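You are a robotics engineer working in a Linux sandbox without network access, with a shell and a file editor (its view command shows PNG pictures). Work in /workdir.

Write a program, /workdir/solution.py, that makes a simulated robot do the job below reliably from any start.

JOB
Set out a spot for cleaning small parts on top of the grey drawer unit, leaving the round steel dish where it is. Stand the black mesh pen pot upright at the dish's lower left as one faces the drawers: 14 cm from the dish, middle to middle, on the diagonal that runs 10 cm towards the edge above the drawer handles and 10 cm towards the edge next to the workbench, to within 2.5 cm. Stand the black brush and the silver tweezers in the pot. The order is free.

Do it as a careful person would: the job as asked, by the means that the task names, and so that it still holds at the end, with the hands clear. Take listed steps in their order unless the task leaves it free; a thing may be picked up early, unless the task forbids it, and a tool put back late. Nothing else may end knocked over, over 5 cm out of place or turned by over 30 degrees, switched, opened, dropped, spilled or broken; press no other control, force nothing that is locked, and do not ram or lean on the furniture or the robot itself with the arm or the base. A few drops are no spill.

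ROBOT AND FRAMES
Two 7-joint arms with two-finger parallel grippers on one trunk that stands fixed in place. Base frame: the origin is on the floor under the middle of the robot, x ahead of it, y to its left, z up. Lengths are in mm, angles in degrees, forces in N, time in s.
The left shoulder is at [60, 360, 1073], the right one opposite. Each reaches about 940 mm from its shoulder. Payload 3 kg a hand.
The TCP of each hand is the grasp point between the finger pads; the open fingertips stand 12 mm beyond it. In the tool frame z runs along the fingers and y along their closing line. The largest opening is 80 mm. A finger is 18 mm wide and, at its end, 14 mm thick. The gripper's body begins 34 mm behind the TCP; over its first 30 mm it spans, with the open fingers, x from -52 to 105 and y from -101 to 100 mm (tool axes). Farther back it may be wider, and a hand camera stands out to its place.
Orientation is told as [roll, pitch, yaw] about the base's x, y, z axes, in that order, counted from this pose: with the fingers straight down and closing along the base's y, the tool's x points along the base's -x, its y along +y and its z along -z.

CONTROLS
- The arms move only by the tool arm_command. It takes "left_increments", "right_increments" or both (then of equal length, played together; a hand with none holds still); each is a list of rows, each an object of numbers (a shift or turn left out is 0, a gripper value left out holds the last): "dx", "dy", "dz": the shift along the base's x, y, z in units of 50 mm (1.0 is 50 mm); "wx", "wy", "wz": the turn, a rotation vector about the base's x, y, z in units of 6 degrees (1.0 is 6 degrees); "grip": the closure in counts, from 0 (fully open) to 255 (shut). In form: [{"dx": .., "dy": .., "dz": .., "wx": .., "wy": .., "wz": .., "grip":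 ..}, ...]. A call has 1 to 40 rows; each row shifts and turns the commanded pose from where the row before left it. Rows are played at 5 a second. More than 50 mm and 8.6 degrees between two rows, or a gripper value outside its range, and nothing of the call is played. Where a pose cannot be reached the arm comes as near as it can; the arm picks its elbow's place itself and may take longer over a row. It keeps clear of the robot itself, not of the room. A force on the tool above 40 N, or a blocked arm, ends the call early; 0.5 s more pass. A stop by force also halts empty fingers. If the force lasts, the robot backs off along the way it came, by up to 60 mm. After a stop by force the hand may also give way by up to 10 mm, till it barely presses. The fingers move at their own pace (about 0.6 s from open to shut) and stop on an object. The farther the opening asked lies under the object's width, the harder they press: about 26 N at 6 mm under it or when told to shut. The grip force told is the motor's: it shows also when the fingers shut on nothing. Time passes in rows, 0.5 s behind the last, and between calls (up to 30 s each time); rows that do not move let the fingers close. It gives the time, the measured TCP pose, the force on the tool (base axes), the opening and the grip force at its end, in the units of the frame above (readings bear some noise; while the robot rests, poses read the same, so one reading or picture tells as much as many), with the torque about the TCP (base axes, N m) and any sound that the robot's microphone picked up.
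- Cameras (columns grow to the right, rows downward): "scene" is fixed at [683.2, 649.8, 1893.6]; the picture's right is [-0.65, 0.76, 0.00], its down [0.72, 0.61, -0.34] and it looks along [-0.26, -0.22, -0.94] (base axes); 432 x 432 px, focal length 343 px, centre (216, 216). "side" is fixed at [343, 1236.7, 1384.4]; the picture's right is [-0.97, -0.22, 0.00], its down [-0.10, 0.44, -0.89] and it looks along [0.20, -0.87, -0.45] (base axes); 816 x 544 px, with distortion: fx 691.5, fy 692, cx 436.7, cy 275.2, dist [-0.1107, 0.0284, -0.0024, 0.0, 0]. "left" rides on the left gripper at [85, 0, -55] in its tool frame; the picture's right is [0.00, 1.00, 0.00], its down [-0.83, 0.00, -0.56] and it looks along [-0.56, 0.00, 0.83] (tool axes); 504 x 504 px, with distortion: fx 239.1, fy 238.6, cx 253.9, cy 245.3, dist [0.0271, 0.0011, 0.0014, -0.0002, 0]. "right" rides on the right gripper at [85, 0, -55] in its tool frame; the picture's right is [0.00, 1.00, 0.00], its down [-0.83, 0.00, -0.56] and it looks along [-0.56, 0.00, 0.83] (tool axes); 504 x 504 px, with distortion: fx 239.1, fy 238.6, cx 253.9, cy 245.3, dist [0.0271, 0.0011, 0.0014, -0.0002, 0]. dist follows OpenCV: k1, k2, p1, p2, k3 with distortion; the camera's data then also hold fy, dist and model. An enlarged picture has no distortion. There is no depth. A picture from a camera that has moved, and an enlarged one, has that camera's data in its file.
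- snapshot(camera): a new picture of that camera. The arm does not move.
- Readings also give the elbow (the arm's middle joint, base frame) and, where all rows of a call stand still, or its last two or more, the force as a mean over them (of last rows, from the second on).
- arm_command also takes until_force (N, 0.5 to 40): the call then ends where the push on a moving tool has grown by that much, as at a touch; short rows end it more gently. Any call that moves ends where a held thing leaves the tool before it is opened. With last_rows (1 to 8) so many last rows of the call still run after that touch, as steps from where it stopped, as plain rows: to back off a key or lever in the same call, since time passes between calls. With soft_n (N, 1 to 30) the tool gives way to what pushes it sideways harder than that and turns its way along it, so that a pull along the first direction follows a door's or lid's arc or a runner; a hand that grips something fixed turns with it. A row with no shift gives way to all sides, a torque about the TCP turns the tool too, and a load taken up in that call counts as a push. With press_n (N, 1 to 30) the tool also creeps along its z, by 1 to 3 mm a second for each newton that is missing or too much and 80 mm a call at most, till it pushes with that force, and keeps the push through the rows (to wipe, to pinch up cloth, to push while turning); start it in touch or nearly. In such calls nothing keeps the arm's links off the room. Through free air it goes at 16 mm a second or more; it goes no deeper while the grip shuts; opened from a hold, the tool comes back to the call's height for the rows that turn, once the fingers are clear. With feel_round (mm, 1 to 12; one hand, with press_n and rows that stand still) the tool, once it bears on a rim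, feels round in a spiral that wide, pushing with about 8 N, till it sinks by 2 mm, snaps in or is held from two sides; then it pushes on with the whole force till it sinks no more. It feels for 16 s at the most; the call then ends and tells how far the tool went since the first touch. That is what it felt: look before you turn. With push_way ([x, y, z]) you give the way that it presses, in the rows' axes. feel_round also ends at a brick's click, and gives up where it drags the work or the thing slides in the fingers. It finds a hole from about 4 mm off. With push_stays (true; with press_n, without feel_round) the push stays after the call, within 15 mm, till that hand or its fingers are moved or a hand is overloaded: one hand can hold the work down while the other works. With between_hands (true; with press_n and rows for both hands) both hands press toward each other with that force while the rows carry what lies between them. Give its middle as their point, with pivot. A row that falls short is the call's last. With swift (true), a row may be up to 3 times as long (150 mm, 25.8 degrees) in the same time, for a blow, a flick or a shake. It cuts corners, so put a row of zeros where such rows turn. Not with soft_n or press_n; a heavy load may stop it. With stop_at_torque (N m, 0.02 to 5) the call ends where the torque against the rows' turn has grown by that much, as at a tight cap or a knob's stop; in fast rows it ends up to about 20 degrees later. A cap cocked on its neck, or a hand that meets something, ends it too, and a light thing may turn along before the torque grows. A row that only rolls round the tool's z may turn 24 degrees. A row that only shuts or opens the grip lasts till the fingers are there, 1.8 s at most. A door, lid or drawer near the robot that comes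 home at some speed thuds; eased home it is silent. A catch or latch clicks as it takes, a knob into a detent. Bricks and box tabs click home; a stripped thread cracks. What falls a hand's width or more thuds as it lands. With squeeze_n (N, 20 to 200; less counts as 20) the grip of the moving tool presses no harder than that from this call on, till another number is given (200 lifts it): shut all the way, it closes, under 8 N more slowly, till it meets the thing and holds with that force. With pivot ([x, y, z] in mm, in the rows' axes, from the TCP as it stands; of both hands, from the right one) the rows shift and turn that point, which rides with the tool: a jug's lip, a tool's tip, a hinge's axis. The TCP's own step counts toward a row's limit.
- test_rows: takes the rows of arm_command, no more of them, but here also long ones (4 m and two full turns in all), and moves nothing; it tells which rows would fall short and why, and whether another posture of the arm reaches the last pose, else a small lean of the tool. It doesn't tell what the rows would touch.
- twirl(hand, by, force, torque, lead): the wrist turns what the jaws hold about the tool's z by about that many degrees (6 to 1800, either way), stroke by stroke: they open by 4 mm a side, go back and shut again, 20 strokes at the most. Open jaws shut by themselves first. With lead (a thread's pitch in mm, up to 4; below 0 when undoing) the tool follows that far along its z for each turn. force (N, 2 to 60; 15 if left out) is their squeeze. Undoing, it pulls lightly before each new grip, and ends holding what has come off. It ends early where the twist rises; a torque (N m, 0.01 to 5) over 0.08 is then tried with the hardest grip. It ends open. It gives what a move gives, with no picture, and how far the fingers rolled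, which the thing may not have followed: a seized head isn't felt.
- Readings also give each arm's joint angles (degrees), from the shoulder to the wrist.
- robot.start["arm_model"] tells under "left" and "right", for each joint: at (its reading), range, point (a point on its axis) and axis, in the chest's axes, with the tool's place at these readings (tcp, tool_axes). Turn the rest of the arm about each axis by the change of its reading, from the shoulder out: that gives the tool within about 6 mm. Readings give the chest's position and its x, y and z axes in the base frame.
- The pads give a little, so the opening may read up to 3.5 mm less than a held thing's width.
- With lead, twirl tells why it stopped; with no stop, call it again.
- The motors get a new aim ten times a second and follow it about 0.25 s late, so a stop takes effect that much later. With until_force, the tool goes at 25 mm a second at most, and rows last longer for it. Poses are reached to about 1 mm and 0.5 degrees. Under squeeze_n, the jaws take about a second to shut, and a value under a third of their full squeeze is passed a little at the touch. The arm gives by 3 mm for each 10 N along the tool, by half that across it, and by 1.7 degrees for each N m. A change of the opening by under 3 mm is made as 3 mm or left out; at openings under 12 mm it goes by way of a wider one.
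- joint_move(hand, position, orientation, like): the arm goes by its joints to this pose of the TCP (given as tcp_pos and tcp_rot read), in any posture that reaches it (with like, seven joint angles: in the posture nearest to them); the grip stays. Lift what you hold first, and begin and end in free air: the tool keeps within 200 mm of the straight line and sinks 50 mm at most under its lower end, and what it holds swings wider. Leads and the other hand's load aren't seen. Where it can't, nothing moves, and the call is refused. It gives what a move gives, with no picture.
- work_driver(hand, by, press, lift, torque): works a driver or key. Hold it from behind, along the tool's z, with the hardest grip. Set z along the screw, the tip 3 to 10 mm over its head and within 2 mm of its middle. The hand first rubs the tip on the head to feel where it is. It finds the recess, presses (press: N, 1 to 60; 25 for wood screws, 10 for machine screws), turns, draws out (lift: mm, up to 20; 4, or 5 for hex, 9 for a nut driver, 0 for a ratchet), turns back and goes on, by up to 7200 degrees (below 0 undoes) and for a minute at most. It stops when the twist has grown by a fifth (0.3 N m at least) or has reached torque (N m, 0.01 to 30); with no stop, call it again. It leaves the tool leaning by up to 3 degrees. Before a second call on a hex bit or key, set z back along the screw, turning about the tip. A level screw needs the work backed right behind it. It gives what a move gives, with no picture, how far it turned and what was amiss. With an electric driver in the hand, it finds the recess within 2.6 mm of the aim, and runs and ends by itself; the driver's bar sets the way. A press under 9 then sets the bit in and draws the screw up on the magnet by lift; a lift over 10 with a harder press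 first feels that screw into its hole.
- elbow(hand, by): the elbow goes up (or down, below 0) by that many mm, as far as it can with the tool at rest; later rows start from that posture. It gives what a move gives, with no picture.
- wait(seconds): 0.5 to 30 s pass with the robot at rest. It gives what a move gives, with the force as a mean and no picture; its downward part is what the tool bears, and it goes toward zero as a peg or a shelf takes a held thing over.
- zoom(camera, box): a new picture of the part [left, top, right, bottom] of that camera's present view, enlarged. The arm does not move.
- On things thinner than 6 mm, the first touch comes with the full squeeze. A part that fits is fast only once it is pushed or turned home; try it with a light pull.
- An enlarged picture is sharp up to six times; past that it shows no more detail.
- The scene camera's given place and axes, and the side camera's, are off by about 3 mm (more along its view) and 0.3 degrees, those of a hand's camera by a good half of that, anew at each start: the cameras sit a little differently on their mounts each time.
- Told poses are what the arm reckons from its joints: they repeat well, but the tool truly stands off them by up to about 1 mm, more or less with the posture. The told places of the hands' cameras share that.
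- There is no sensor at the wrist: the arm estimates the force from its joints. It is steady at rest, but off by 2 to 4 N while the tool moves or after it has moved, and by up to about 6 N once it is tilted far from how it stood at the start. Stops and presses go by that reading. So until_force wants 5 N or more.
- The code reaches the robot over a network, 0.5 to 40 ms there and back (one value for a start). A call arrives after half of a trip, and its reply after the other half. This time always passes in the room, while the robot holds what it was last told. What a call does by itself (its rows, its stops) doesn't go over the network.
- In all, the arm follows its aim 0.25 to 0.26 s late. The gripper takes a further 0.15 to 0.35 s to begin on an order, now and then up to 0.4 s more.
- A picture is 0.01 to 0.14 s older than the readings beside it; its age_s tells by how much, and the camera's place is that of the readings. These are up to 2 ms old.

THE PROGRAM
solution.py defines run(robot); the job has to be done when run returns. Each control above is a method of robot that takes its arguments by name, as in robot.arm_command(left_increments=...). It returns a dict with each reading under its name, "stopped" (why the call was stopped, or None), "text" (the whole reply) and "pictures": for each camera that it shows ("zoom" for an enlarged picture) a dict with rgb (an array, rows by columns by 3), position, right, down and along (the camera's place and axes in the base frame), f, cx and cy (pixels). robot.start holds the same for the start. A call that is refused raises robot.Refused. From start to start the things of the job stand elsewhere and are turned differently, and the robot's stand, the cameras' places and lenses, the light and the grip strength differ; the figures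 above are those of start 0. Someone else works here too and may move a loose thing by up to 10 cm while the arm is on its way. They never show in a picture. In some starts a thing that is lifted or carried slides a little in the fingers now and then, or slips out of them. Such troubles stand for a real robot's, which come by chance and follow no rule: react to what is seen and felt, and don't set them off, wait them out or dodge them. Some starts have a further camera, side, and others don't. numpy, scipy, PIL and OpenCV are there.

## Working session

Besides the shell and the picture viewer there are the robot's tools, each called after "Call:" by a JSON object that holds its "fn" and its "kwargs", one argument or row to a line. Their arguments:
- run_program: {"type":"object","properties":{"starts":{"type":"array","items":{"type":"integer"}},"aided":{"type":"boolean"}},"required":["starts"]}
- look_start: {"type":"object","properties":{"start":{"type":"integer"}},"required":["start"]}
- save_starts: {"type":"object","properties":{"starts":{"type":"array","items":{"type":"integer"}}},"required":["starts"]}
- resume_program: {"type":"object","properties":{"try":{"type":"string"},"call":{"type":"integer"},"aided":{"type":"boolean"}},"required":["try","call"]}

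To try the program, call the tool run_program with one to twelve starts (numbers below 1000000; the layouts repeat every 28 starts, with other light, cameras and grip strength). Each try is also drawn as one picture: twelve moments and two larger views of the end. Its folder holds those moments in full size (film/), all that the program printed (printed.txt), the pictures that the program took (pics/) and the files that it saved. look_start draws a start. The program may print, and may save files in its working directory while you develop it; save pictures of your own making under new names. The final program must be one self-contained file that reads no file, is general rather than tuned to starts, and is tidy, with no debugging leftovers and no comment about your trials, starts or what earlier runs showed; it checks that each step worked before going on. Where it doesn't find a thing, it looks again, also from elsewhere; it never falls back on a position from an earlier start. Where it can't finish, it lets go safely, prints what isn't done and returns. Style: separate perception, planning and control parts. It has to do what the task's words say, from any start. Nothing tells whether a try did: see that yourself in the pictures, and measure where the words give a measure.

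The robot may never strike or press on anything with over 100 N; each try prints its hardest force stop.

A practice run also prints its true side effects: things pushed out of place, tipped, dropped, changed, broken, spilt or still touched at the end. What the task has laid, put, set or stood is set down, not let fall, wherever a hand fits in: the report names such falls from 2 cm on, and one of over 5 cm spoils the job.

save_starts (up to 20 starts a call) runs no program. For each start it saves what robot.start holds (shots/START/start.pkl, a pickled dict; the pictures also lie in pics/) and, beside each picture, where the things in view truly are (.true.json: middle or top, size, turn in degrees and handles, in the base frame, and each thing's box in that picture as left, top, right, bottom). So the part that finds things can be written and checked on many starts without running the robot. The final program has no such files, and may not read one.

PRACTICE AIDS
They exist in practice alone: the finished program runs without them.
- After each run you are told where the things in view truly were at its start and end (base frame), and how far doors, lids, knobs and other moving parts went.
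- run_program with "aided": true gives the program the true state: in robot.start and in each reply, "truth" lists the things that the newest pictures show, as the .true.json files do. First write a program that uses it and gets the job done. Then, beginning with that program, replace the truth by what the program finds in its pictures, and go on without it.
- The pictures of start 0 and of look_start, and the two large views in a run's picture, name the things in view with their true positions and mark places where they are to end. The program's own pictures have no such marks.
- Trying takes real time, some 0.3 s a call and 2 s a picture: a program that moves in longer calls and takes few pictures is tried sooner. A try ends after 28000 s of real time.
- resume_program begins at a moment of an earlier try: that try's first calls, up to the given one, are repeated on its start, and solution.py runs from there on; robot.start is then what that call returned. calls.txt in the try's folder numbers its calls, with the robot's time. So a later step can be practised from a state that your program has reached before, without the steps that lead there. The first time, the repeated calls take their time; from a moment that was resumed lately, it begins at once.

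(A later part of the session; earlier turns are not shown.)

```bash
cd /workdir && ls && wc -l src/* && cat build.sh && cat src/0_head.py src/1_see.py
```

```text
build.sh
cache.pkl
cache.py
cover.py
data.py
dbg9.py
dl.sh
e20.py
e21.py
e22.py
e23.py
e24.py
e25.py
e26.py
e27.py
e28.py
ed.py
ev.py
fake.py
lg.sh
log.txt
mm.py
mont.py
offs.py
old
pics
recs.py
rp.py
runs
sb.py
scores.py
scores2.py
sh.py
sh2.py
shots
sol.py
solution.py
src
src_v12
src_v14
src_v20
start0
summ.py
t1.py
t10.py
t11.py
t12.py
t13.py
t2.py
t20.py
t21.py
t22.py
t23.py
t3.py
t4.py
t47.py
t5.py
t6.py
t7.py
t8.py
t9.py
tang.py
topfit.py
unused.py
view
wallchk.py
   345 src/0_head.py
   477 src/1_see.py
   525 src/2_plan.py
   445 src/3_control.py
   246 src/3_control_dbg.py
    68 src/dev.py
    17 src/drop_test.py
    13 src/miscal.py
    42 src/truth_eyes.py
  2178 total
#!/bin/bash
cd /workdir
python - "$1" <<'PY'
import sys
parts=[open(f'src/{n}.py').read().rstrip('\n')+'\n' for n in ('0_head','1_see','2_plan','3_control')]
s='\n\n'.join(parts)
if sys.argv[1]=='dev': s+=open('src/dev.py').read()
open('solution.py','w').write(s)
open('sol.py','w').write('\n\n'.join(parts))
PY
"""Stand the pen pot beside the steel dish, then stand the tweezers and the brush in it.

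Perception finds the unit's top and the things on it by matching their shapes in pictures.
Planning rates whole hand paths for reach and clearance. Control plays the chosen paths,
checks each step and repeats what did not work. Lengths are in mm, angles in degrees.
"""
from collections import Counter
from copy import copy
from dataclasses import dataclass, field, replace
from functools import cache, partial
from itertools import product

import cv2
import numpy as np
from scipy import ndimage, optimize
from scipy.spatial.transform import Rotation

# ------------------------------------------------------------------------------------------
# The things and the job
# ------------------------------------------------------------------------------------------

TOP_Z = 800.0
TOP_HALF = np.array([300.0, 260.0])         # half depth and half width of the unit's top
WALL_GAP = 12.0                             # at least this much lies between the top and the wall
BENCH_GEAR_Z = TOP_Z + 200.0                # equipment on the workbench reaches this high
DISH_FLOOR_RADIUS, POT_WALL_RADIUS = 54.0, 38.0
DISH_FLOOR_Z, POT_FLOOR_Z, POT_BAND_Z = TOP_Z + 15.0, TOP_Z + 7.0, TOP_Z + 12.0
LYING_Z, PROPPED_Z = TOP_Z + 3.0, TOP_Z + 25.0    # a stick's middle on the top, and on the dish
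GOAL_OFFSET = np.array([100.0, 100.0])      # from the dish: towards the handles, towards the bench
GOAL_TOLERANCE = 25.0
UP = np.array([0.0, 0.0, 1.0])


@dataclass(frozen=True)
class Round:
    """A round thing that stands on the top."""
    name: str
    radius: float
    rim_z: float


@dataclass(frozen=True)
class Kind:
    """A long thin thing that is to stand in the pot."""
    name: str
    length: float
    width: float
    height: float
    grip_at: float                          # from the end that goes up
    release: float                          # the opening that lets go of that end


DISH = Round("dish", 64.0, TOP_Z + 30.0)
POT = Round("pot", 40.0, TOP_Z + 98.0)
TWEEZERS = Kind("tweezers", 120.0, 10.0, 6.0, 16.0, 14.0)
BRUSH = Kind("brush", 126.0, 13.0, 19.0, 16.0, 20.0)
KINDS = (TWEEZERS, BRUSH)


@dataclass
class Stick:
    """The tweezers or the brush, from the end that goes up (joint, bristles) to the other."""
    kind: Kind
    head: np.ndarray
    foot: np.ndarray

    @classmethod
    def lying(cls, kind, centre, heading, z=LYING_Z):
        middle, half = at_height(centre, z), direction(heading) * kind.length / 2
        return cls(kind, middle - half, middle + half)

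    @property
    def centre(self):
        return (self.head + self.foot)[:2] / 2

    @property
    def axis(self):
        return (self.foot - self.head) / np.linalg.norm(self.foot - self.head)

    @property
    def heading(self):
        return bearing(self.axis)

    @property
    def propped(self):
        """Whether it lies in or across the dish, at a slant that is not known."""
        return self.head[2] > (LYING_Z + PROPPED_Z) / 2

    def points(self, count=9, beyond=0.0):
        return np.linspace(self.head - beyond * self.axis, self.foot + beyond * self.axis, count)

    def offset_from(self, point):
        """The level way from a point to the nearest part of the stick."""
        points = self.points(61)
        return at_height(points[distance(points, point).argmin()] - at_height(point, 0), 0)

    def pointing_like(self, other):
        return self if self.axis @ other.axis >= 0 else Stick(self.kind, self.foot, self.head)

    def __add__(self, shift):
        return Stick(self.kind, self.head + at_height(shift, 0), self.foot + at_height(shift, 0))


@dataclass
class Top:
    """The unit's top. Its own coordinates run towards the handles and towards the bench."""
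    centre: np.ndarray
    heading: float

    @property
    def axes(self):
        return direction(np.array([self.heading, self.heading - 90]))[:, :2]

    def local(self, points):
        return (np.asarray(points)[..., :2] - self.centre) @ self.axes.T

    def base(self, local):
        return self.centre + np.asarray(local) @ self.axes

    def inset(self, points):
        """How far the points lie inside the top's edge."""
        return (TOP_HALF - np.abs(self.local(points))).min(axis=-1)


@dataclass
class World:
    """What is known of the things at present."""
    top: Top
    gear: object                                # distance from the equipment on the bench
    places: dict = field(default_factory=dict)  # Round -> its middle, Kind -> Stick on the top
    potted: dict = field(default_factory=dict)  # Kind -> Stick, relative to the pot's axis
    margin: float = 0.0                         # further room to be left to the wall and the gear

    @property
    def dish(self):
        return self.places.get(DISH)

    @property
    def pot(self):
        return self.places.get(POT)

    @property
    def goal(self):
        return self.dish + GOAL_OFFSET @ self.top.axes

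    @property
    def lying(self):
        return [self.places[kind] for kind in KINDS if kind in self.places]

    @property
    def standing(self):
        return [stick + self.pot for stick in self.potted.values()]

    def outlines(self, but):
        """Sets of points whose hulls cover the things in a picture, one thing left out."""
        parts = []
        for thing, place in self.places.items():
            if thing is but:
                continue
            if thing in KINDS:
                ends = product((place.head, place.foot), (TOP_Z, TOP_Z + thing.height))
                parts.append(np.vstack([ring(end, 12.0, z) for end, z in ends]))
            else:
                heights = (TOP_Z, thing.rim_z)
                parts.append(np.vstack([ring(place, thing.radius + 3, z) for z in heights]))
        return parts


def middle_of(place):
    return place.centre if isinstance(place, Stick) else place


def direction(heading):
    angle = np.radians(heading)
    return np.stack([np.cos(angle), np.sin(angle), np.zeros_like(angle)], axis=-1)


def bearing(vector):
    return float(np.degrees(np.arctan2(vector[1], vector[0])))


def wrap(angle):
    return (angle + 180.0) % 360.0 - 180.0


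def at_height(points, z):
    flat = np.asarray(points, float)[..., :2]
    return np.concatenate([flat, np.full(flat.shape[:-1] + (1,), float(z))], axis=-1)


def ring(centre, radius, z, count=36):
    return at_height(centre, z) + radius * direction(np.arange(count) * 360 / count)


def distance(a, b):
    return np.linalg.norm(np.asarray(a)[..., :2] - np.asarray(b)[..., :2], axis=-1)


def segment_distance(points, start, end):
    span = end - start
    share = np.clip((points - start) @ span / max(span @ span, 1e-9), 0, 1)
    return np.linalg.norm(points - start - share[..., None] * span, axis=-1)


# ------------------------------------------------------------------------------------------
# The robot's geometry. A pose is [x, y, z, yaw, tilt, pitch]: pitch is about the closing
# line (above 0 lifts the hand camera), tilt is about the level line across it.
# ------------------------------------------------------------------------------------------

SIDES = ("left", "right")
FINGERS_DOWN = np.diag([-1.0, 1.0, -1.0])
FULL_OPENING = 80.0
FINGERTIPS = np.array([[-9.0, 0.0, 12.0], [9.0, 0.0, 12.0]])      # the corners of their ends
HAND_CAMERA = np.array([85.0, 0.0, -55.0])

# Balls [x, y, z, radius] in the tool frame that cover the hand, its camera and the wrist.
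HAND_BALLS = np.array(
    [[x, y, -40, 6] for x in (-15, 15) for y in np.linspace(-95, 95, 9)]
    + [[0, y, -72, 30] for y in (-72, -36, 0, 36, 72)]
    + [[-47, y, z, 5] for y in (-11, 11) for z in (-48, -74)]
    + [[55, 0, -80, 9], [94, 0, -62, 22], [0, -72, -115, 32], [0, 72, -120, 36]]
    + [[0, 0, z, 52] for z in (-140, -200, -260)], float)


def finger_balls(opening):
    return np.array([[x, side * (opening / 2 + out), z, 4]
                     for side in (-1, 1) for x in (-5, 5)
                     for out, z in ((4, 8), (10, 8), (10, -8), (22, -28))], float)


def tool_axes(poses):
    poses = np.asarray(poses, float)
    turn = Rotation.from_euler("ZXY", poses[..., 3:].reshape(-1, 3), degrees=True)
    return (turn.as_matrix() @ FINGERS_DOWN).reshape(poses.shape[:-1] + (3, 3))


def to_base(poses, points):
    """Points that ride with the tool, in the base frame, for each of the poses."""
    poses = np.asarray(poses, float)
    return poses[..., None, :3] + points @ np.swapaxes(tool_axes(poses), -1, -2)


def to_tool(pose, points):
    return (points - pose[:3]) @ tool_axes(pose)


def make_pose(position, yaw, pitch=0.0, tilt=0.0):
    return np.array([*position, yaw, tilt, pitch], float)


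def shifted(poses, by):
    moved = np.array(poses, float)
    moved[..., :3] += by
    return moved


class Chain:
    """Kinematics of one arm, for many postures at once."""

    def __init__(self, model, chest, chest_axes):
        axes = np.array(chest_axes, float)
        self.rest = np.array(model["at"], float)
        self.limits = np.array(model["range"], float)
        self.points = np.array(model["point"]) @ axes + chest
        self.axes = np.array(model["axis"]) @ axes
        self.axes /= np.linalg.norm(self.axes, axis=1, keepdims=True)
        self.tcp = np.array(model["tcp"]) @ axes + chest
        self.tool = (np.array(model["tool_axes"]) @ axes).T
        self.skews = np.array([np.cross(np.eye(3), axis) for axis in self.axes])
        self.shoulder = self.points[0]
        self.mirror = np.sign(self.axes[0, 2])      # the arms are mirror images of each other

    def forward(self, joints):
        """The TCP, the tool's axes, and each joint's point and axis."""
        angles = np.radians(joints - self.rest)[..., None, None]
        turns = np.eye(3) + np.sin(angles) * self.skews \
            + (1 - np.cos(angles)) * (self.skews @ self.skews)
        links = np.diff(np.vstack([self.points, self.tcp]), axis=0)
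        frame, point = np.eye(3), np.tile(self.shoulder, (len(joints), 1))
        points, axes = [], []
        for i in range(7):
            frame = frame @ turns[:, i]
            points.append(point)
            axes.append(frame @ self.axes[i])
            point = point + frame @ links[i]
        return point, frame @ self.tool, np.stack(points, 1), np.stack(axes, 1)

    def follow(self, joints, position, axes, rounds=3):
        """The least change of the joints that gives these tool poses, and what is missed."""
        lever = 200.0
        for _ in range(rounds):
            tcp, tool, points, spin = self.forward(joints)
            twist = np.cross(tool, axes, axis=1).sum(axis=2) / 2
            error = np.hstack([position - tcp, lever * twist])
            jacobian = np.concatenate([np.cross(spin, tcp[:, None] - points), lever * spin], 2)
            normal = np.swapaxes(jacobian, 1, 2) @ jacobian + 25.0 * np.eye(6)
            step = jacobian @ np.linalg.solve(normal, error[..., None])
            joints = joints + np.clip(np.degrees(step[..., 0]), -20, 20)
        return joints, np.linalg.norm(error, axis=1), self.link_centres(points, spin)

    def link_centres(self, points, axes):
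        """Centres of the balls (LINK_RADII) that cover the arm from the wrist to the shoulder."""
        shoulder, elbow, wrist = points[:, 0], points[:, 3], points[:, 4]
        back = axes[:, 4] * np.sign(((elbow - wrist) * axes[:, 4]).sum(axis=1, keepdims=True))
        forearm = [wrist + along * back + self.mirror * aside * axes[:, 5] for along, aside in
                   ((0, 0), (0, 84), (70, 86), (140, 72), (210, 35), (290, 0), (370, 0))]
        upper = [elbow + 55 * axes[:, 3], elbow - 55 * axes[:, 3], (2 * elbow + shoulder) / 3,
                 (elbow + 2 * shoulder) / 3, shoulder, shoulder - 150 * UP, shoulder - 280 * UP]
        return np.stack(forearm + upper, axis=1)


LINK_RADII = np.array([58, 55, 48, 48, 58, 62, 65, 68, 68, 80, 80, 110, 80, 100], float)
MOVING_LINKS = 9            # the balls of the forearm and the elbow come first


@dataclass
class ArmState:
    chain: Chain
    pose: np.ndarray
    joints: np.ndarray
    opening: float

    def balls(self):
        """Balls [x, y, z, radius] in the base frame that cover the whole arm."""
        links = self.chain.link_centres(*self.chain.forward(self.joints[None])[2:])[0]
        hand = np.vstack([HAND_BALLS, finger_balls(self.opening)])
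        return np.vstack([np.column_stack([links, LINK_RADII]),
                          np.column_stack([to_base(self.pose, hand[:, :3]), hand[:, 3]])])

    def outlines(self):
        """Sets of points in the base frame whose hulls cover the arm in a picture."""
        links = self.chain.link_centres(*self.chain.forward(self.joints[None])[2:])[0]
        spokes = np.array([p for p in product((-1, 0, 1), repeat=3) if any(p)], float)
        spokes /= np.linalg.norm(spokes, axis=1, keepdims=True)
        balls = links[:, None] + (LINK_RADII + 8)[:, None, None] * spokes
        half = self.opening / 2
        boxes = [((-32, 32), (-105, 105), (-130, -36)), ((-58, 58), (-58, 58), (-270, -100))]
        for side in (-1, 1):
            boxes += [((-10, 10), (side * half, side * (half + 15)), (-12, 13)),
                      ((-11, 11), (side * (half + 6), side * (half + 34)), (-40, -10))]
        lattices = [product(*(np.linspace(*span, 5) for span in box)) for box in boxes]
        parts = [to_base(self.pose, np.array(list(lattice))) for lattice in lattices]
        return parts + [np.vstack(pair) for pair in zip(balls, balls[1:])]


# ------------------------------------------------------------------------------------------
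# Perception. Scores run from 0 (nothing there) to about 1 (a perfect match).
# ------------------------------------------------------------------------------------------

STICK_Z = TOP_Z + 4.0
ENOUGH = {DISH: 0.5, POT: 0.5, TWEEZERS: 0.5, BRUSH: 0.6}   # from which a thing counts as found
FAINT = 0.38                # worth a closer look, and enough where a thing is expected
< truncated lines 440-622 >
...t, dark)]
    return np.clip((light[0] - light[1]) / full, -0.6, 1)


def pot_contrast(view, centres, blur):
    """The pot's foot and rim, each darker than what is seen just outside it."""
    facing = (view.position[:2] - centres) @ AROUND[:, :2].T > POT.radius
    foot_z, rim_z = np.where(facing, TOP_Z + 1, POT_BAND_Z), POT.rim_z - 2
    foot = (POT.radius + blur, foot_z), (POT.radius - blur, foot_z)
    rim = (POT.radius + blur + 1, rim_z), (POT.radius - 1.5, rim_z)
    return np.hstack([ring_contrast(view, centres, *edge, 0.45) for edge in (foot, rim)])


def dish_contrast(view, centres, blur):
    """The dish's wall, darker than its floor and than the top beside its rim."""
    floor = (DISH_FLOOR_RADIUS - blur, TOP_Z + 2), (DISH_FLOOR_RADIUS + blur, TOP_Z + 4)
    rim = (DISH.radius + blur, DISH.rim_z), (DISH.radius - blur, DISH.rim_z)
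    return np.hstack([ring_contrast(view, centres, *edge, 0.3) for edge in (floor, rim)])


def find_round(view, contrast, top, near, reach, least_seen=0.7):
    """The middle of a round thing, searched from coarse to fine."""
    for step, blur in ((5.0, 4.0), (1.0, 2.5)):
        centres = Patch(near, reach, step, TOP_Z).cells.reshape(-1, 2)
        values = contrast(view, centres, blur)
        seen = np.maximum(np.isfinite(values).sum(axis=1), least_seen * values.shape[1])
        scores = np.where(top.inset(centres) > 0, np.nansum(values, axis=1) / seen, 0)
        best = scores >= scores.max() - 0.02 * (step == 1)
        near, reach = centres[best].mean(axis=0), 7.0
    return Find(near, scores.max())


# -- the sticks ----------------------------------------------------------------------------

def tweezers_layers(light, seen, on_top):
    """Two blades that part from the joint, often bright, with a shadow between them."""
    xs, beyond = np.arange(-59.0, 56, 2), np.arange(63.0, 73, 2)
    gap = np.interp(xs, [-63, 9, 60], [0.5, 4.4, 4.0])
    ridges = np.clip(cv2.morphologyEx(light, cv2.MORPH_TOPHAT, disc(5)) / 0.1, 0, 1)
    shadow = np.clip(cv2.morphologyEx(light, cv2.MORPH_BLACKHAT, disc(17)) / 0.3, 0, 1)
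    between = np.vstack([mirrored(xs, 0.0), mirrored(xs, np.maximum(gap - 2.5, 0))])
    ends = [mirrored(-beyond - 4, y) for y in (0.5, 1.5)]
    ends += [mirrored(beyond - 4, y) for y in (0.5, 4)]
    return [Layer(np.where(seen, ridges, 0.2), mirrored(xs, gap),
                  np.vstack([mirrored(xs, gap + 3), mirrored(xs[gap > 3], 0.5)]), 0.6),
            Layer(np.where(on_top, shadow, 0.3), between,
                  np.vstack([mirrored(xs, gap + 6), *ends]), 0.6)]


def bar_layers(feature, on_top):
    """A bar of a stick's size in which the feature is high."""
    xs, beyond = np.arange(-61.0, 62, 2), np.array([-70.0, -67, -64.5, 64.5, 67, 70])
    around = [mirrored(xs, y) for y in (8.5, 11.5)] + [mirrored(beyond, y) for y in (1, 2.5, 4)]
    return [Layer(np.where(on_top, np.clip(feature, 0, 1), 0.5),
                  np.vstack([mirrored(xs, y) for y in (1.5, 4)]), np.vstack(around))]


def match_stick(patch, light, kind, inset, allowed):
    """The place [x, y, heading] of a stick's shape in a rectified picture."""
    seen = np.isfinite(light)
    if not (seen & allowed).any():
        return Find(np.zeros(3), 0.0)
    nearest = ndimage.distance_transform_edt(~seen, return_distances=False, return_indices=True)
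    light, on_top = light[tuple(nearest)].astype(np.float32), seen & (inset > 0)
    match = partial(patch.match, allowed=lambda _: allowed)
    if kind is BRUSH:
        dark = cv2.morphologyEx(light, cv2.MORPH_BLACKHAT, disc(27)) / 0.8
        return match(bar_layers(dark, on_top), np.arange(0.0, 180, 6))
    best = match(tweezers_layers(light, seen, on_top), np.arange(0.0, 360, 4))
    if best.score < 0.63:                   # lying flat, they show only as a bar of fine detail
        fine, coarse = (cv2.GaussianBlur(light, (0, 0), blur) for blur in (0.7, 2.0))
        flat = match(bar_layers(np.abs(fine - coarse) / 0.045, seen & (inset > 6)),
                     np.arange(0.0, 180, 4))
        best = max(best, flat, key=lambda found: found.score)
    return best


def find_stick(view, kind, top, near, reach):
    """The tweezers or the brush, lying with its middle within reach of a point."""
    patch = Patch(near, reach + 80, 1.0, STICK_Z)
    inset = top.inset(patch.cells)
    allowed = (inset > 0) & (np.abs(patch.cells - near).max(axis=-1) <= reach)
    best = match_stick(patch, patch.rectify(view), kind, inset, allowed)
    centre, heading = best.place[:2], best.place[2]
    if kind is BRUSH and best.score > 0:
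        return Find(oriented_brush(view, top, centre, heading), best.score)
    return Find(Stick.lying(kind, centre, heading), best.score)


def oriented_brush(view, top, centre, heading):
    """The brush with its tufted end as the head, placed by the end of its flat handle."""
    along, across = np.arange(-110.0, 110.1, 0.5), np.arange(-12.0, 12.1, 0.5)
    points = at_height(centre, STICK_Z) + along[:, None, None] * direction(heading) \
        + across[:, None] * direction(heading + 90)
    light = view.sample(points)
    soft = ndimage.gaussian_filter(light, 1.2)
    rough = np.minimum(np.abs(np.roll(soft, 2, 0) - np.roll(soft, -3, 0)), 0.2)
    rough = rough[:, np.abs(across) < 7].mean(axis=1) + 0.004
    tufts = np.nan_to_num(np.log(rough / np.median(rough[np.abs(along) < 20]) / 1.6))
    if (tufts * np.sign(along))[(np.abs(along) > 30) & (np.abs(along) < 57)].sum() > 0:
        heading, light, points = heading + 180, light[::-1], points[::-1]
    handle = light[:, np.abs(across) < 3].mean(axis=1)
    rise = np.nan_to_num(np.roll(handle, -3) - np.roll(handle, 3))
    rise[(along < 45) | (along > 106) | (top.inset(points[:, 0]) < 5)] = 0
    shift = along[rise.argmax()] - BRUSH.length / 2 if rise.max() > 0.35 else 0.0
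    return Stick.lying(BRUSH, centre + shift * direction(heading)[:2], heading)


def dish_patch(dish):
    return Patch(dish, 165.0, 1.0, PROPPED_Z)


def find_on_dish(view, empty, kind, world):
    """A stick in, across or against the dish, in what differs from a picture of the dish alone."""
    patch = dish_patch(world.dish)
    best = match_stick(patch, patch.rectify(view) - empty, kind, world.top.inset(patch.cells),
                       distance(patch.cells, world.dish) < DISH.radius + 35)
    ray = at_height(best.place, PROPPED_Z) - view.position
    stick = Stick.lying(kind, view.position + ray * (STICK_Z - view.position[2]) / ray[2],
                        best.place[2])
    if np.linalg.norm(stick.offset_from(world.dish)) < DISH_FLOOR_RADIUS:   # it cannot lie flat
        stick = Stick.lying(kind, best.place, best.place[2], PROPPED_Z)
    return Find(stick, best.score)


def mouth_picture(view, pot):
    """What is seen through the pot's mouth, against the brightness of the top around it."""
    patch = Patch(pot, 60.0, 1.0, POT.rim_z)
    light, radius = patch.rectify(view), distance(patch.cells, pot)
    light = ndimage.gaussian_filter(light, 1.3)
    return np.where(radius < POT_WALL_RADIUS - 4, light - np.nanmedian(light[radius > 50]), np.nan)


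def changed_area(before, after):
    """The area of the pot's mouth that has turned clearly brighter or darker."""
    return sum(int((sign * after - ndimage.maximum_filter(filled(sign * before, 9), 4) > 0.1).sum())
               for sign in (1, -1))


# -- any of the things ---------------------------------------------------------------------

def find_thing(view, thing, world, near, reach):
    """The best match for a thing whose middle lies within reach of a point."""
    if thing in KINDS:
        return find_stick(view.without(world.outlines(thing)), thing, world.top, near, reach)
    return find_round(view, pot_contrast if thing is POT else dish_contrast, world.top, near, reach)


def scan(zoom, thing, world, last, enough):
    """The best match for a thing on the whole top, or at its last place, and the view of it."""
    sure, top = max(SURE, enough), world.top
    areas = [] if last is None else [(middle_of(last), CLOSE, enough)]
    if thing in KINDS:
        areas += [(top.base(spot), 135.0, sure) for spot in product((200, 0, -200), (0, 175, -175))]
    else:
        areas += [(top.centre, 400.0, sure)]
    results = []
    for centre, reach, final in areas:
        found = find_thing(zoom(*centre, reach), thing, world, centre, reach)
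        if found.score > FAINT and distance(middle_of(found.place), centre) > CLOSE / 2:
            centre, reach = middle_of(found.place), CLOSE
            found = find_thing(zoom(*centre, reach), thing, world, centre, reach)
        results.append((found, zoom(*centre, reach)))
        if found.score > final:
            break
    return max(results, key=lambda result: result[0].score)


class Eyes:
    """Takes the pictures, and keeps what is known of the things up to date."""

    def __init__(self, body):
        self.body = body
        self.scene = View(body.robot.start["pictures"]["scene"])
        self.offset = np.zeros(3)           # the scene camera's error, as a hand camera shows it
        self.aligned = False                # whether the pot, the surest mark, has shown that error
        self.from_afar = set()              # the things that the scene camera measured last
        self.mouth = None
        self.empty_dish = None

    def view(self, picture, offset=0.0):
        arms = self.body.arms().values()
        return View(picture, offset).without([part for arm in arms for part in arm.outlines()])

    def snapshot(self, camera):
        return self.view(self.body.snapshot(camera), self.offset * (camera == "scene"))

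    def zoom(self, centre, reach):
        """The scene camera's enlarged view of things whose middle is within reach of a point."""
        bounds = np.vstack([ring(centre, reach + 75, TOP_Z), ring(centre, reach + 45, POT.rim_z)])
        pixels, limits = self.scene.project(bounds - self.offset), self.scene.light.shape[::-1]
        size = int(min(np.ptp(pixels, axis=0).max(), *limits))
        corner = np.clip((pixels.min(axis=0) + pixels.max(axis=0) - size) / 2, 0,
                         np.subtract(limits, size)).astype(int)
        return self.view(self.body.zoom("scene", [*corner, *(corner + size)]), self.offset)

    def find_room(self, views):
        """The top and the bench's equipment in these views, the first from above; or None."""
        top = find_top(views).above(FAINT)
        return top and World(top, map_gear(views[0], top))

    def survey(self, world, wanted):
        """Finds things from above, each with the score it needs, and tells which it could not."""
        zoom = cache(lambda x, y, reach: self.zoom((x, y), reach))
        known = {thing: world.places.pop(thing) for thing in wanted if thing in world.places}
        for thing, enough in wanted.items():
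            last = known.get(thing)
            found, view = scan(zoom, thing, world, last, enough)
            place = found.above(enough)
            if place is None:
                continue
            if thing is POT:
                self.mouth = mouth_picture(view, place)
            elif thing is DISH and self.empty_dish is None:
                self.empty_dish = dish_patch(place).rectify(self.zoom(place, ROUND_DISH))
            elif thing in KINDS and last and distance(place.centre, last.centre) < CLOSE / 2:
                place = place.pointing_like(last)
            world.places[thing] = place
        missing = [thing for thing in wanted if thing not in world.places]
        self.from_afar = self.from_afar.union(wanted).difference(missing)
        return missing

    def search_dish(self, world, kind):
        """Tells whether a stick is found on the dish or against it."""
        view = self.zoom(world.dish, ROUND_DISH).without(world.outlines(DISH))
        place = find_on_dish(view, self.empty_dish, kind, world).above(FAINT)
        if place is not None:
            world.places[kind] = place
        return place is not None

    def search(self, side, world, wanted, spot):
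        """Finds the things round a spot with a hand camera, and tells which it could not."""
        view = self.snapshot(side)
        for thing, enough in wanted.items():
            place = find_thing(view, thing, world, spot, 190.0).above(enough)
            if place is not None:
                world.places[thing] = place
        return [thing for thing in wanted if thing not in world.places]

    def refine(self, side, world, thing, doubted):
        """Measures a thing from close by, and tells whether it is still where it was.

        A small shift, or one that persists after a new survey, is the scene camera's error.
        """
        view, known = self.snapshot(side), world.places[thing]
        points = known.points(20, 5.0) if thing in KINDS else ring(known, thing.radius, TOP_Z)
        seen = np.isfinite(view.without(world.outlines(thing)).sample(points))
        if seen.mean() < 0.8 or thing in KINDS and known.propped:
            return True
        place = find_thing(view, thing, world, middle_of(known), CLOSE).above(FAINT)
        if place is None:
            return False
        turn = 0.0
        if thing in KINDS:
            place = place.pointing_like(known)
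            turn = abs(wrap(place.heading - known.heading))
            if not seen[[0, -1]].all():     # with an end out of sight, lengthwise it is a guess
                lengthwise = (place.centre - known.centre) @ known.axis[:2]
                place += -np.clip(lengthwise, -20, 20) * known.axis
        shift = middle_of(place) - middle_of(known)
        first = thing in self.from_afar
        stayed = np.linalg.norm(shift) < (CLOSE if first and doubted else 16) and turn < 8
        if stayed and first and (thing is POT or not self.aligned):
            self.align(world, shift)
            self.aligned = thing is POT
        self.from_afar.discard(thing)
        world.places[thing] = place
        return stayed

    def align(self, world, shift):
        """Brings what the scene camera shows into line with the hand cameras."""
        self.offset = self.offset + at_height(shift, 0)
        world.top = replace(world.top, centre=world.top.centre + shift)
        world.places = {thing: place + shift for thing, place in world.places.items()}

    def rim_below(self, side, world):
        """The pot's middle, from as much of its rim as a hand over its mouth can see; or None."""
        found = find_round(self.snapshot(side), pot_contrast, world.top, world.pot, 10.0, 0.15)
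        return found.above(ENOUGH[POT])

    def glance(self, world, thing):
        """Measures a thing anew with the scene camera, if the arms leave it in sight."""
        near = middle_of(world.places[thing])
        place = find_thing(self.zoom(near, 110.0), thing, world, near, 110.0).above(ENOUGH[thing])
        if place is not None:
            world.places[thing] = place
```

```bash
cd /workdir && sed -n 1,200p src/1_see.py
```

```text
# ------------------------------------------------------------------------------------------
# Perception. Scores run from 0 (nothing there) to about 1 (a perfect match).
# ------------------------------------------------------------------------------------------

STICK_Z = TOP_Z + 4.0
ENOUGH = {DISH: 0.5, POT: 0.5, TWEEZERS: 0.5, BRUSH: 0.6}   # from which a thing counts as found
FAINT = 0.38                # worth a closer look, and enough where a thing is expected
SURE = 0.65                 # ends a search
CLOSE = 30.0                # the reach of a search round a known place
ROUND_DISH = 70.0           # the same for a stick that touches the dish
AROUND = direction(np.arange(0.0, 360, 10))


@dataclass
class Find:
    """A thing's place as one picture shows it, and how well the picture matches."""
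    place: object
    score: float

    def above(self, score):
        return self.place if self.score > score else None


class View:
    """One picture as the logarithm of its brightness; NaN stands for what is not seen."""

    def __init__(self, picture, offset=0.0):
        self.position = np.array(picture["position"], float) + offset
        self.axes = np.array([picture[axis] for axis in ("right", "down", "along")], float)
        self.focal = np.array([picture["f"], picture.get("fy", picture["f"])])
        self.middle = np.array([picture["cx"], picture["cy"]]) - 0.5
        self.lens = picture.get("dist", np.zeros(5))
        self.light = np.log(np.asarray(picture["rgb"], np.float32).mean(axis=2) + 8)

    def project(self, points):
        x, y, depth = np.moveaxis((points - self.position) @ self.axes.T, -1, 0)
        depth = np.where(np.hypot(x, y) < 2.5 * depth, depth, np.nan)
        x, y = x / depth, y / depth
        k1, k2, p1, p2, k3 = self.lens
        r2 = x * x + y * y
        radial = 1 + r2 * (k1 + r2 * (k2 + r2 * k3))
        bent = [x * radial + 2 * p1 * x * y + p2 * (r2 + 2 * x * x),
                y * radial + p1 * (r2 + 2 * y * y) + 2 * p2 * x * y]
        return np.stack(bent, axis=-1) * self.focal + self.middle

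    def without(self, outlines):
        """The picture less what lies in or behind the hulls of these sets of points."""
        mask = np.zeros(self.light.shape, np.uint8)
        for outline in outlines:
            pixels = self.project(outline)
            pixels = pixels[np.isfinite(pixels[:, 0])]
            if len(pixels) > 2:
                cv2.fillConvexPoly(mask, cv2.convexHull(np.round(pixels).astype(np.int32)), 1)
        view = copy(self)
        view.light = np.where(cv2.dilate(mask, disc(5)) > 0, np.nan, self.light)
        return view

    def sample(self, points):
        pixels = np.nan_to_num(self.project(points), nan=-9.0)
        return ndimage.map_coordinates(self.light, [pixels[..., 1], pixels[..., 0]],
                                       order=1, cval=np.nan)


class Layer:
    """A feature image and the points of a pattern (x along its heading) where it is high or low."""

    def __init__(self, feature, high, low, weight=1.0):
        self.soft, self.sharp = (cv2.GaussianBlur(feature.astype(np.float32), (0, 0), blur)
                                 for blur in (1.0, 0.5))
        self.points = np.vstack([high, low])
        self.weights = weight * np.repeat([1 / len(high), -1 / len(low)], [len(high), len(low)])

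    def turned(self, heading):
        return self.points @ direction(np.array([heading, heading + 90]))[:, :2]

    def response(self, heading, step):
        indices = np.round(self.turned(heading) / step).astype(int)
        half = np.abs(indices).max(axis=0)
        kernel = np.zeros(2 * half + 1, np.float32)
        np.add.at(kernel, tuple((indices + half).T), self.weights)
        return cv2.filter2D(self.soft, -1, kernel, borderType=cv2.BORDER_REPLICATE)


class Patch:
    """A square grid on a level plane, to which pictures are rectified."""

    def __init__(self, centre, half, step, z):
        self.step, self.z = step, z
        self.origin = np.asarray(centre, float)[:2] - half
        self.size = int(2 * half / step) + 1
        self.cells = self.grid(np.arange(self.size))

    def grid(self, indices):
        return self.origin + self.step * np.stack(np.meshgrid(indices, indices, indexing="ij"), -1)

    def rectify(self, view):
        fine = view.sample(at_height(self.grid(np.arange(2 * self.size) / 2 - 0.25), self.z))
        return fine.reshape(self.size, 2, self.size, 2).mean(axis=(1, 3))

    def read(self, image, points):
        indices = np.moveaxis((points - self.origin) / self.step, -1, 0)
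        return ndimage.map_coordinates(image, indices, order=1, mode="nearest")

    def match(self, layers, headings, allowed, tries=6):
        """The place [x, y, heading] where the layers' pattern fits best."""
        peaks = []
        for heading in headings:
            response = sum(layer.response(heading, self.step) for layer in layers)
            response = np.where(allowed(heading), response, -1)
            best = np.unravel_index(response.argmax(), response.shape)
            peaks.append((response[best], *self.cells[best], heading))

        def misfit(place):
            return -sum(self.read(layer.sharp, place[:2] + layer.turned(place[2])) @ layer.weights
                        for layer in layers)

        spread = np.vstack([np.zeros(3), np.diag([2 * self.step, 2 * self.step, 1.5])])
        fits = [optimize.minimize(misfit, peak[1:], method="Nelder-Mead",
                                  options={"initial_simplex": peak[1:] + spread, "xatol": 0.1})
                for peak in np.array(sorted(peaks, reverse=True)[:tries])]
        best = min(fits, key=lambda fit: fit.fun)
        return Find(best.x, -best.fun)


def filled(image, value):
    return np.where(np.isnan(image), value, image).astype(np.float32)


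def mirrored(xs, ys):
    xs, ys = np.broadcast_arrays(xs, ys)
    return np.vstack([np.column_stack([xs, side * ys]) for side in (-1, 1)])


def disc(diameter):
    return cv2.getStructuringElement(cv2.MORPH_ELLIPSE, (diameter, diameter))


# -- the unit's top and the bench ----------------------------------------------------------

def top_outline(margin):
    """Points along the three edges of the top that stand out against the floor."""
    depth, width = TOP_HALF
    across = np.arange(5.0, width - 10, 10)
    return np.vstack([mirrored(np.arange(10 - depth, depth - 5, 10), width + margin),
                      mirrored(depth + margin, across)])


def top_edges(patch, views):
    """The top is brighter than what lies beyond its front and sides; its back meets the wall."""
    total, count = np.zeros((2, patch.size, patch.size), np.float32)
    for view in views:
        light = patch.rectify(view)
        seen = np.isfinite(light).astype(np.float32)
        near = [cv2.GaussianBlur(image, (0, 0), 3.0) for image in (filled(light, 0), seen)]
        total += np.clip(filled(light - near[0] / np.maximum(near[1], 1e-3), 0) / 0.12, -0.5, 0.5)
        count += seen
    return [Layer(total / np.maximum(count, 1), top_outline(-7.0), top_outline(7.0))]


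def find_top(views):
    """The top as all the views show it, then fitted to the first, in which things are sought."""
    patch = Patch((550.0, 0.0), 950.0, 5.0, TOP_Z)
    rough = patch.match(top_edges(patch, views), np.arange(0.0, 360, 2),
                        lambda heading: patch.cells @ direction(heading)[:2] < TOP_HALF[0] / 2)
    fine = patch.match(top_edges(patch, views[:1]), rough.place[2] + np.arange(-1, 2),
                       lambda _: distance(patch.cells, rough.place) < CLOSE)
    place = (fine if fine.score > SURE else rough).place
    return Find(Top(place[:2], place[2]), rough.score)


def map_gear(view, top):
    """The distance from equipment on the bench: wherever no bare bench is seen, cables apart."""
    patch = Patch((0.0, 0.0), 900.0, 6.0, TOP_Z)
    light = view.sample(at_height(top.base(patch.cells), TOP_Z))
    front, left = np.moveaxis(patch.cells, -1, 0)
    level = np.nanmedian(light[(np.abs(patch.cells) < TOP_HALF).all(axis=-1)])
    taken = (left > TOP_HALF[1] + 55) & (front < TOP_HALF[0] + 200) & ~(light > level - 0.35)
    taken = ndimage.binary_opening(taken, disc(7))
    distances = patch.step * (ndimage.distance_transform_edt(~taken)
                              - ndimage.distance_transform_edt(taken))
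    return lambda local: patch.read(distances, local)


# -- the round things ----------------------------------------------------------------------

def ring_contrast(view, centres, bright, dark, full):
    """For each centre and bearing: how much brighter one circle (radius, z) is than another."""
    axes = at_height(centres, 0)[:, None]
    light = [view.sample(axes + radius * AROUND + np.multiply.outer(z, UP))
             for radius, z in (bright, dark)]
    return np.clip((light[0] - light[1]) / full, -0.6, 1)


def pot_contrast(view, centres, blur):
    """The pot's foot and rim, each darker than what is seen just outside it."""
    facing = (view.position[:2] - centres) @ AROUND[:, :2].T > POT.radius
    foot_z, rim_z = np.where(facing, TOP_Z + 1, POT_BAND_Z), POT.rim_z - 2
    foot = (POT.radius + blur, foot_z), (POT.radius - blur, foot_z)
    rim = (POT.radius + blur + 1, rim_z), (POT.radius - 1.5, rim_z)
    return np.hstack([ring_contrast(view, centres, *edge, 0.45) for edge in (foot, rim)])
```

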